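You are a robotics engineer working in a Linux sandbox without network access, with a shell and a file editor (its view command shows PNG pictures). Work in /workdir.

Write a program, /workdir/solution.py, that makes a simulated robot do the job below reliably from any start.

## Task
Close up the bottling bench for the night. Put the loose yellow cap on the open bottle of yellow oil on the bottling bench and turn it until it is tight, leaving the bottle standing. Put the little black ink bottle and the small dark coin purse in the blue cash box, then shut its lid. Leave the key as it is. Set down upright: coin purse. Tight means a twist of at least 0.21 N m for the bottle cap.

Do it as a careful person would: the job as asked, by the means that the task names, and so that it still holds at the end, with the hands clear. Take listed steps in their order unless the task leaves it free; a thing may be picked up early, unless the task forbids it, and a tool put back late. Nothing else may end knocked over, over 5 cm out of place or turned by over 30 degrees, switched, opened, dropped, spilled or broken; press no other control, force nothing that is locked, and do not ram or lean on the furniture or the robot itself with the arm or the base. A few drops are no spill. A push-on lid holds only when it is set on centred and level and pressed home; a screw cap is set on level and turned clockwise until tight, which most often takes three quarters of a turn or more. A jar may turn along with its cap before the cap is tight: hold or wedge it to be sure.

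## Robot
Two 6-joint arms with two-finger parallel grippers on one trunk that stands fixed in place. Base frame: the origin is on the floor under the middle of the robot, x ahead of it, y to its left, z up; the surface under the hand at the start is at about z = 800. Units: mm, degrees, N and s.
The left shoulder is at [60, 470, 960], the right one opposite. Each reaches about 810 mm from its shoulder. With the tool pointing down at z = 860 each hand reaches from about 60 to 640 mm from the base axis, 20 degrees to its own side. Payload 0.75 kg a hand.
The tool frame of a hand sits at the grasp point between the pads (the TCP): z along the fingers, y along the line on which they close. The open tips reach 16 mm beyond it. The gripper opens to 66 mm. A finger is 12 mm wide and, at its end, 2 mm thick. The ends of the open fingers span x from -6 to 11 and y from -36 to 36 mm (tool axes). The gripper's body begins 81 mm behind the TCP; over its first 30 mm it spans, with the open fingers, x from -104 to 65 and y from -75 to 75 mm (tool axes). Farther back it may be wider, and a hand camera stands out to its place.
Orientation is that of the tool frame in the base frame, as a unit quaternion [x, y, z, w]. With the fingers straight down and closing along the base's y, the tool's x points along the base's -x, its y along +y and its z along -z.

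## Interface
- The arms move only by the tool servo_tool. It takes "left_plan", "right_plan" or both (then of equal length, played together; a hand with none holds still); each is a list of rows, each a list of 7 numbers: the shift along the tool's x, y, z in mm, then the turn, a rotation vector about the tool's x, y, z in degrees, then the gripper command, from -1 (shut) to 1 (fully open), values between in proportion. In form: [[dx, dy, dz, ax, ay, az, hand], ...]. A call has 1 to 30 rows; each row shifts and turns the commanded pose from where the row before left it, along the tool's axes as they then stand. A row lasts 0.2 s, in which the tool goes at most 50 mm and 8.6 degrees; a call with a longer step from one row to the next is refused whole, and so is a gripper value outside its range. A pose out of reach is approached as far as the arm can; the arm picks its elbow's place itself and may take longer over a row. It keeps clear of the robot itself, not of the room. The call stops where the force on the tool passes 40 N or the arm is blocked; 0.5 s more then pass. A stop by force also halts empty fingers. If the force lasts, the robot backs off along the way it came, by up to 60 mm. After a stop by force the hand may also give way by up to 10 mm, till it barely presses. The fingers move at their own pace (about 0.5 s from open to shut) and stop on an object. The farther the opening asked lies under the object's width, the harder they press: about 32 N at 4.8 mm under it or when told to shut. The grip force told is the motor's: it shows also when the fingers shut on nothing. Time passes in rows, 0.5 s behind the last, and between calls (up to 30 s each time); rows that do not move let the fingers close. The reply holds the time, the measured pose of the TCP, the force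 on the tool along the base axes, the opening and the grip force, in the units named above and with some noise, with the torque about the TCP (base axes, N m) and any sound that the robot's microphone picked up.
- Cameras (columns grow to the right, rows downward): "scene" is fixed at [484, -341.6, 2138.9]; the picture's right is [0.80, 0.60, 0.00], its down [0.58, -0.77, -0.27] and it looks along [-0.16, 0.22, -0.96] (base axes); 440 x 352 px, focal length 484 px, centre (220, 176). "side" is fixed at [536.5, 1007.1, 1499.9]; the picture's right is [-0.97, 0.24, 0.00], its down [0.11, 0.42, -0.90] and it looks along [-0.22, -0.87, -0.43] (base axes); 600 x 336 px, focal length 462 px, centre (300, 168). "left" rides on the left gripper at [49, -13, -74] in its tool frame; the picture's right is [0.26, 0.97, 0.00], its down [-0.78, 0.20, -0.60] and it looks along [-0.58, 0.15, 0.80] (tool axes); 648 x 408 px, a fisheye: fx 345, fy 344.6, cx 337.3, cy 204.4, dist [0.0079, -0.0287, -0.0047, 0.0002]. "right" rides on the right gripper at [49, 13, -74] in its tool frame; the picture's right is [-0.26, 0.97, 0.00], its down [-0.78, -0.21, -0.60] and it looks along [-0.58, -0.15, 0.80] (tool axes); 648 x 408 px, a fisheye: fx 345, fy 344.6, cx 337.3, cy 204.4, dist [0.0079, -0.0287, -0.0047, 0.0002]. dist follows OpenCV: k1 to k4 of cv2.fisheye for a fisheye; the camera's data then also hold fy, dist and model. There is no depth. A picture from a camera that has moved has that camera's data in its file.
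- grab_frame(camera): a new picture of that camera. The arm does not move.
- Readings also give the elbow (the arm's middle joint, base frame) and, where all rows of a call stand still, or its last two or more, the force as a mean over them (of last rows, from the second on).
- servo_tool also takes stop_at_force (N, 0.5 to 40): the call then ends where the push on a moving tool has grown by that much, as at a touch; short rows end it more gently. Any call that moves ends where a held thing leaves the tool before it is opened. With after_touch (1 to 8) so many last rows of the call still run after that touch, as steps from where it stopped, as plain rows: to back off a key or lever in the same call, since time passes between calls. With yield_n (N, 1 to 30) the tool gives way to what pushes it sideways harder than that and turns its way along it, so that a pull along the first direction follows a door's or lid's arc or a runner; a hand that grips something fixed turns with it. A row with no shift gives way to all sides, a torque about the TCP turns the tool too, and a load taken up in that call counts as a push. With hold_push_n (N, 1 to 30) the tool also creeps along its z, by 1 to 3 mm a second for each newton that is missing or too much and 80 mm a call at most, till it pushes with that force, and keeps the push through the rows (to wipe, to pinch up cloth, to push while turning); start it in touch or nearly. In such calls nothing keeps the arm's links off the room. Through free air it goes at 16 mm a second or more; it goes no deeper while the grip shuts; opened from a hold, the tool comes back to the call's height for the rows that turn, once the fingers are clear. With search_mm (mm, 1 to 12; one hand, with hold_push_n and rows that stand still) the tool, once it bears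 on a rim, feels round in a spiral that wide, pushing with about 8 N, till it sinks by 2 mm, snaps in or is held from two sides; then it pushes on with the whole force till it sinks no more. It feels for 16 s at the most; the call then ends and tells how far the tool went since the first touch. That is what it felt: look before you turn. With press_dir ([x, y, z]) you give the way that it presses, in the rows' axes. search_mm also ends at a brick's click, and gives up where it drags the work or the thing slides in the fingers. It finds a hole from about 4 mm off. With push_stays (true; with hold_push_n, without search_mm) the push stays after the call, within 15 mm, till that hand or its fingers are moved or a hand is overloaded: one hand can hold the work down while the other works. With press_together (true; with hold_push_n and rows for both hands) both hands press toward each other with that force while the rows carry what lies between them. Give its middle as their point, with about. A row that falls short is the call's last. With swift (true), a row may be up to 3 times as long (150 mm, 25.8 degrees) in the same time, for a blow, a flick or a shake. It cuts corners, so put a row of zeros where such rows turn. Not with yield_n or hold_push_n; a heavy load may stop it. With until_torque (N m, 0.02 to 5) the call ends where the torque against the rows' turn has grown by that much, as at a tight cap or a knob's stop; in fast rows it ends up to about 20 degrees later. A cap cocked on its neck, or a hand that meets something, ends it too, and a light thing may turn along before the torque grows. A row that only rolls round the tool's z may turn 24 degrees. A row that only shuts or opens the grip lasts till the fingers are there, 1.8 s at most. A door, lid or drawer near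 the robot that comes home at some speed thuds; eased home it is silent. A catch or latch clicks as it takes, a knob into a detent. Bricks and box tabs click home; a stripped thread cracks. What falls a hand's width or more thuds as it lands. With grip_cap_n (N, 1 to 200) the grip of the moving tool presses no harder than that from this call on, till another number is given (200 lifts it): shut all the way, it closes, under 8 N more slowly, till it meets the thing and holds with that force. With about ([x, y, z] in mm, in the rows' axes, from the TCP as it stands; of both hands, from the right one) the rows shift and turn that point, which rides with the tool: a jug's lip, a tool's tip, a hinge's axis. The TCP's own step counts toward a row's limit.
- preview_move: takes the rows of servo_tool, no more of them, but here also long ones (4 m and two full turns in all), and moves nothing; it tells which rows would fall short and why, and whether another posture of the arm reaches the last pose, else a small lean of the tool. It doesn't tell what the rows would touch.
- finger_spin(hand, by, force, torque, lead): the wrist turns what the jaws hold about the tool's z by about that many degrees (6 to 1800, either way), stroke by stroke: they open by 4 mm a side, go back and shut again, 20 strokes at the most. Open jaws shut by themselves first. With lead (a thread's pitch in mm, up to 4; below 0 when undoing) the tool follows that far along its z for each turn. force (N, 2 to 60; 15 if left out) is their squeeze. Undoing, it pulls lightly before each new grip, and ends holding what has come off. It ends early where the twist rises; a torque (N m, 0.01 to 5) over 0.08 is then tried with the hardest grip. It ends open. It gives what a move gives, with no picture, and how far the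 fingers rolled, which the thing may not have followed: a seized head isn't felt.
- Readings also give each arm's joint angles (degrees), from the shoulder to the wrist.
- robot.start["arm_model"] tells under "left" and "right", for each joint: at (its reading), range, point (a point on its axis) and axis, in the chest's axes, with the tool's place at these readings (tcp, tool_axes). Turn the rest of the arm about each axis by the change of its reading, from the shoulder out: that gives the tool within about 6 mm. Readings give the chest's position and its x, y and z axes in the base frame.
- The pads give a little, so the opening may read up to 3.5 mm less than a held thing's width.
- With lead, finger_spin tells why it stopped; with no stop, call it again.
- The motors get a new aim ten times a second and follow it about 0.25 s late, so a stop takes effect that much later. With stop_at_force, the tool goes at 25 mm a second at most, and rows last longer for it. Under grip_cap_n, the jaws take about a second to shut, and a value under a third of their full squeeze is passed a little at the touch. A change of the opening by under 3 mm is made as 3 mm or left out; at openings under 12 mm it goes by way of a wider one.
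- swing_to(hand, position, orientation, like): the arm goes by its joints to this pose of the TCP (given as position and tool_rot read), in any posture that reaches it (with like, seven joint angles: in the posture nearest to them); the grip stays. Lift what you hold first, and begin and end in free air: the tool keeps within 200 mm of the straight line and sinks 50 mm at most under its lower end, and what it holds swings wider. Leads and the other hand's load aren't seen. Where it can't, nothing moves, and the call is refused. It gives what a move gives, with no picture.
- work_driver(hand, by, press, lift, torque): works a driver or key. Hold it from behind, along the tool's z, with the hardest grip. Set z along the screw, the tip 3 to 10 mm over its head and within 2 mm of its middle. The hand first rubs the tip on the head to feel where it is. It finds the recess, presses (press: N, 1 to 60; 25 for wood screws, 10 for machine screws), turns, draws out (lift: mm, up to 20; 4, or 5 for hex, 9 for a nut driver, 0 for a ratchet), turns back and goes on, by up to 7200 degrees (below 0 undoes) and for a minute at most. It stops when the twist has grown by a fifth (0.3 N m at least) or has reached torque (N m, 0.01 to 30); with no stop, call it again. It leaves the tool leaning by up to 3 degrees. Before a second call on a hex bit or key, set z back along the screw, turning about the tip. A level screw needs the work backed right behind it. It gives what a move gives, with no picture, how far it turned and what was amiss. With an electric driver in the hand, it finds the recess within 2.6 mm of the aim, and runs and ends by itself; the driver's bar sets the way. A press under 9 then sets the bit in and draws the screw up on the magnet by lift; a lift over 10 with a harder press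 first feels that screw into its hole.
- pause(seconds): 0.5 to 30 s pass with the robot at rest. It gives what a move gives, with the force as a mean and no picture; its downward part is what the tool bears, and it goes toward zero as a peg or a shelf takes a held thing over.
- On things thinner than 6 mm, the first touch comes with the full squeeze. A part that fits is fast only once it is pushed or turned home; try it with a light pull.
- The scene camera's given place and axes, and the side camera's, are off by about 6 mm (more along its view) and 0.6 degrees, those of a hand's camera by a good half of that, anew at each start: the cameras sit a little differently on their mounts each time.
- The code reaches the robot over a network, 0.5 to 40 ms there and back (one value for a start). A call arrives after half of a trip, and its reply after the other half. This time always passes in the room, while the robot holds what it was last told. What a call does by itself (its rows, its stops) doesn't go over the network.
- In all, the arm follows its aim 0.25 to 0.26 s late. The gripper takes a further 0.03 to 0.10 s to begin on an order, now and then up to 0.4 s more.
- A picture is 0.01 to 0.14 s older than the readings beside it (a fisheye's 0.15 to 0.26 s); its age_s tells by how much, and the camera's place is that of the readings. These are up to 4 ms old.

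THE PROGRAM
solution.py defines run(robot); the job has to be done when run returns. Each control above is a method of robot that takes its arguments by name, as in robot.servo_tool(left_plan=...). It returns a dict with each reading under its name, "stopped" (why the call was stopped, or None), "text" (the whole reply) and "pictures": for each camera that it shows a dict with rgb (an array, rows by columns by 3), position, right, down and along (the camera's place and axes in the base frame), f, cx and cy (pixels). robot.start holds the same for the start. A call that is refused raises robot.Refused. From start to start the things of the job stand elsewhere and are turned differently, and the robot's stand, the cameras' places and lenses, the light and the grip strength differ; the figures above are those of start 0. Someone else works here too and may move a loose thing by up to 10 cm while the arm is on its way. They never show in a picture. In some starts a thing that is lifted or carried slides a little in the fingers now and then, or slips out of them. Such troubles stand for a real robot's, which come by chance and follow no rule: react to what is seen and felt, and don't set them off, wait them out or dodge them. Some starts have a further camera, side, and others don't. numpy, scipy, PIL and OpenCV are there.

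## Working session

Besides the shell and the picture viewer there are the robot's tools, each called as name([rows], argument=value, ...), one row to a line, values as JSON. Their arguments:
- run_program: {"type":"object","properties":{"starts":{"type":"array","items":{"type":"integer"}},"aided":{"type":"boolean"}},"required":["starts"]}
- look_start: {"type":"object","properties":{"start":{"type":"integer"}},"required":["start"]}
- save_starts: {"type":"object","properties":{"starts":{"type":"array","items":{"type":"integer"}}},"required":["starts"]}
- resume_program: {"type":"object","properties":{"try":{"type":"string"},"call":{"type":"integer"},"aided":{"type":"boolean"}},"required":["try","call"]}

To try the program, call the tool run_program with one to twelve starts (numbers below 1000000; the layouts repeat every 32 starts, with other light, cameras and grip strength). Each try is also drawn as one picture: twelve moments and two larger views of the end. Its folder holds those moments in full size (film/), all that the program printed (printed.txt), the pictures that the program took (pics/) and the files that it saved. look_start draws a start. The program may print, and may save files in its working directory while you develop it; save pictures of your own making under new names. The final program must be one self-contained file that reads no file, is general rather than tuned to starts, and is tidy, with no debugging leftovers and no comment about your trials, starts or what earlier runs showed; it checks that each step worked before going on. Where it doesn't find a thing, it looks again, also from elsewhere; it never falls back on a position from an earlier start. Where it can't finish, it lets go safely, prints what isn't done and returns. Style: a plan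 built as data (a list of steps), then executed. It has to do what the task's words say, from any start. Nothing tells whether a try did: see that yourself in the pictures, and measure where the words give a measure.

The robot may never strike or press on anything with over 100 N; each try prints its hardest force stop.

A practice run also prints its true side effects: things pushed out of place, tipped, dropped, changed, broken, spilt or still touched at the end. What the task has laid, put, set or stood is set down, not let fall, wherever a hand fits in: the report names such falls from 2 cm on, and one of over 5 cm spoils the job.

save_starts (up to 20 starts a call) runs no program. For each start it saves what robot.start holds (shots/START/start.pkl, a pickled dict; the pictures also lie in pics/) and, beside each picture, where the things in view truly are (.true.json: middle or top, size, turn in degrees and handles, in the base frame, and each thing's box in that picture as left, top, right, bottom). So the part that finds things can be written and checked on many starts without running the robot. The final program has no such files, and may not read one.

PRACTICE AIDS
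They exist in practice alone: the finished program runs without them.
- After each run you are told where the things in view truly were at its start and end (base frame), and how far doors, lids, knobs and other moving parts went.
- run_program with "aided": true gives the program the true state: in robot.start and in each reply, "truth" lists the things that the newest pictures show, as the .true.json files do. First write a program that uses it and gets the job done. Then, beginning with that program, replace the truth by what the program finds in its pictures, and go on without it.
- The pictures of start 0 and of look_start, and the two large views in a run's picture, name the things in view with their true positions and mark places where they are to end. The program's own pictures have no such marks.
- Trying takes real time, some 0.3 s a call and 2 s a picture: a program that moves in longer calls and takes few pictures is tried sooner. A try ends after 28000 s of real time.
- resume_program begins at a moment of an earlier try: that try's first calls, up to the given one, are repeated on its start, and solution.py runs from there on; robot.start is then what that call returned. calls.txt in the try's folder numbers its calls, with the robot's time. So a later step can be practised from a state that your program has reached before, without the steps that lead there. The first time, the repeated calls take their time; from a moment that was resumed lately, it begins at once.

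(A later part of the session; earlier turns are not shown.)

View /workdir/v/c765445.png

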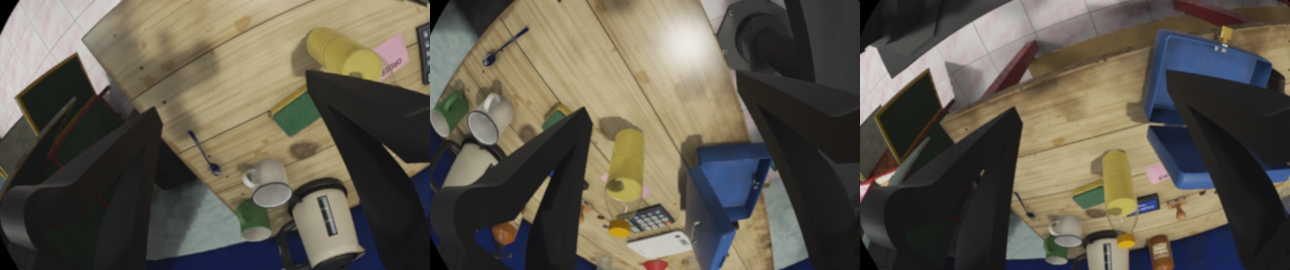

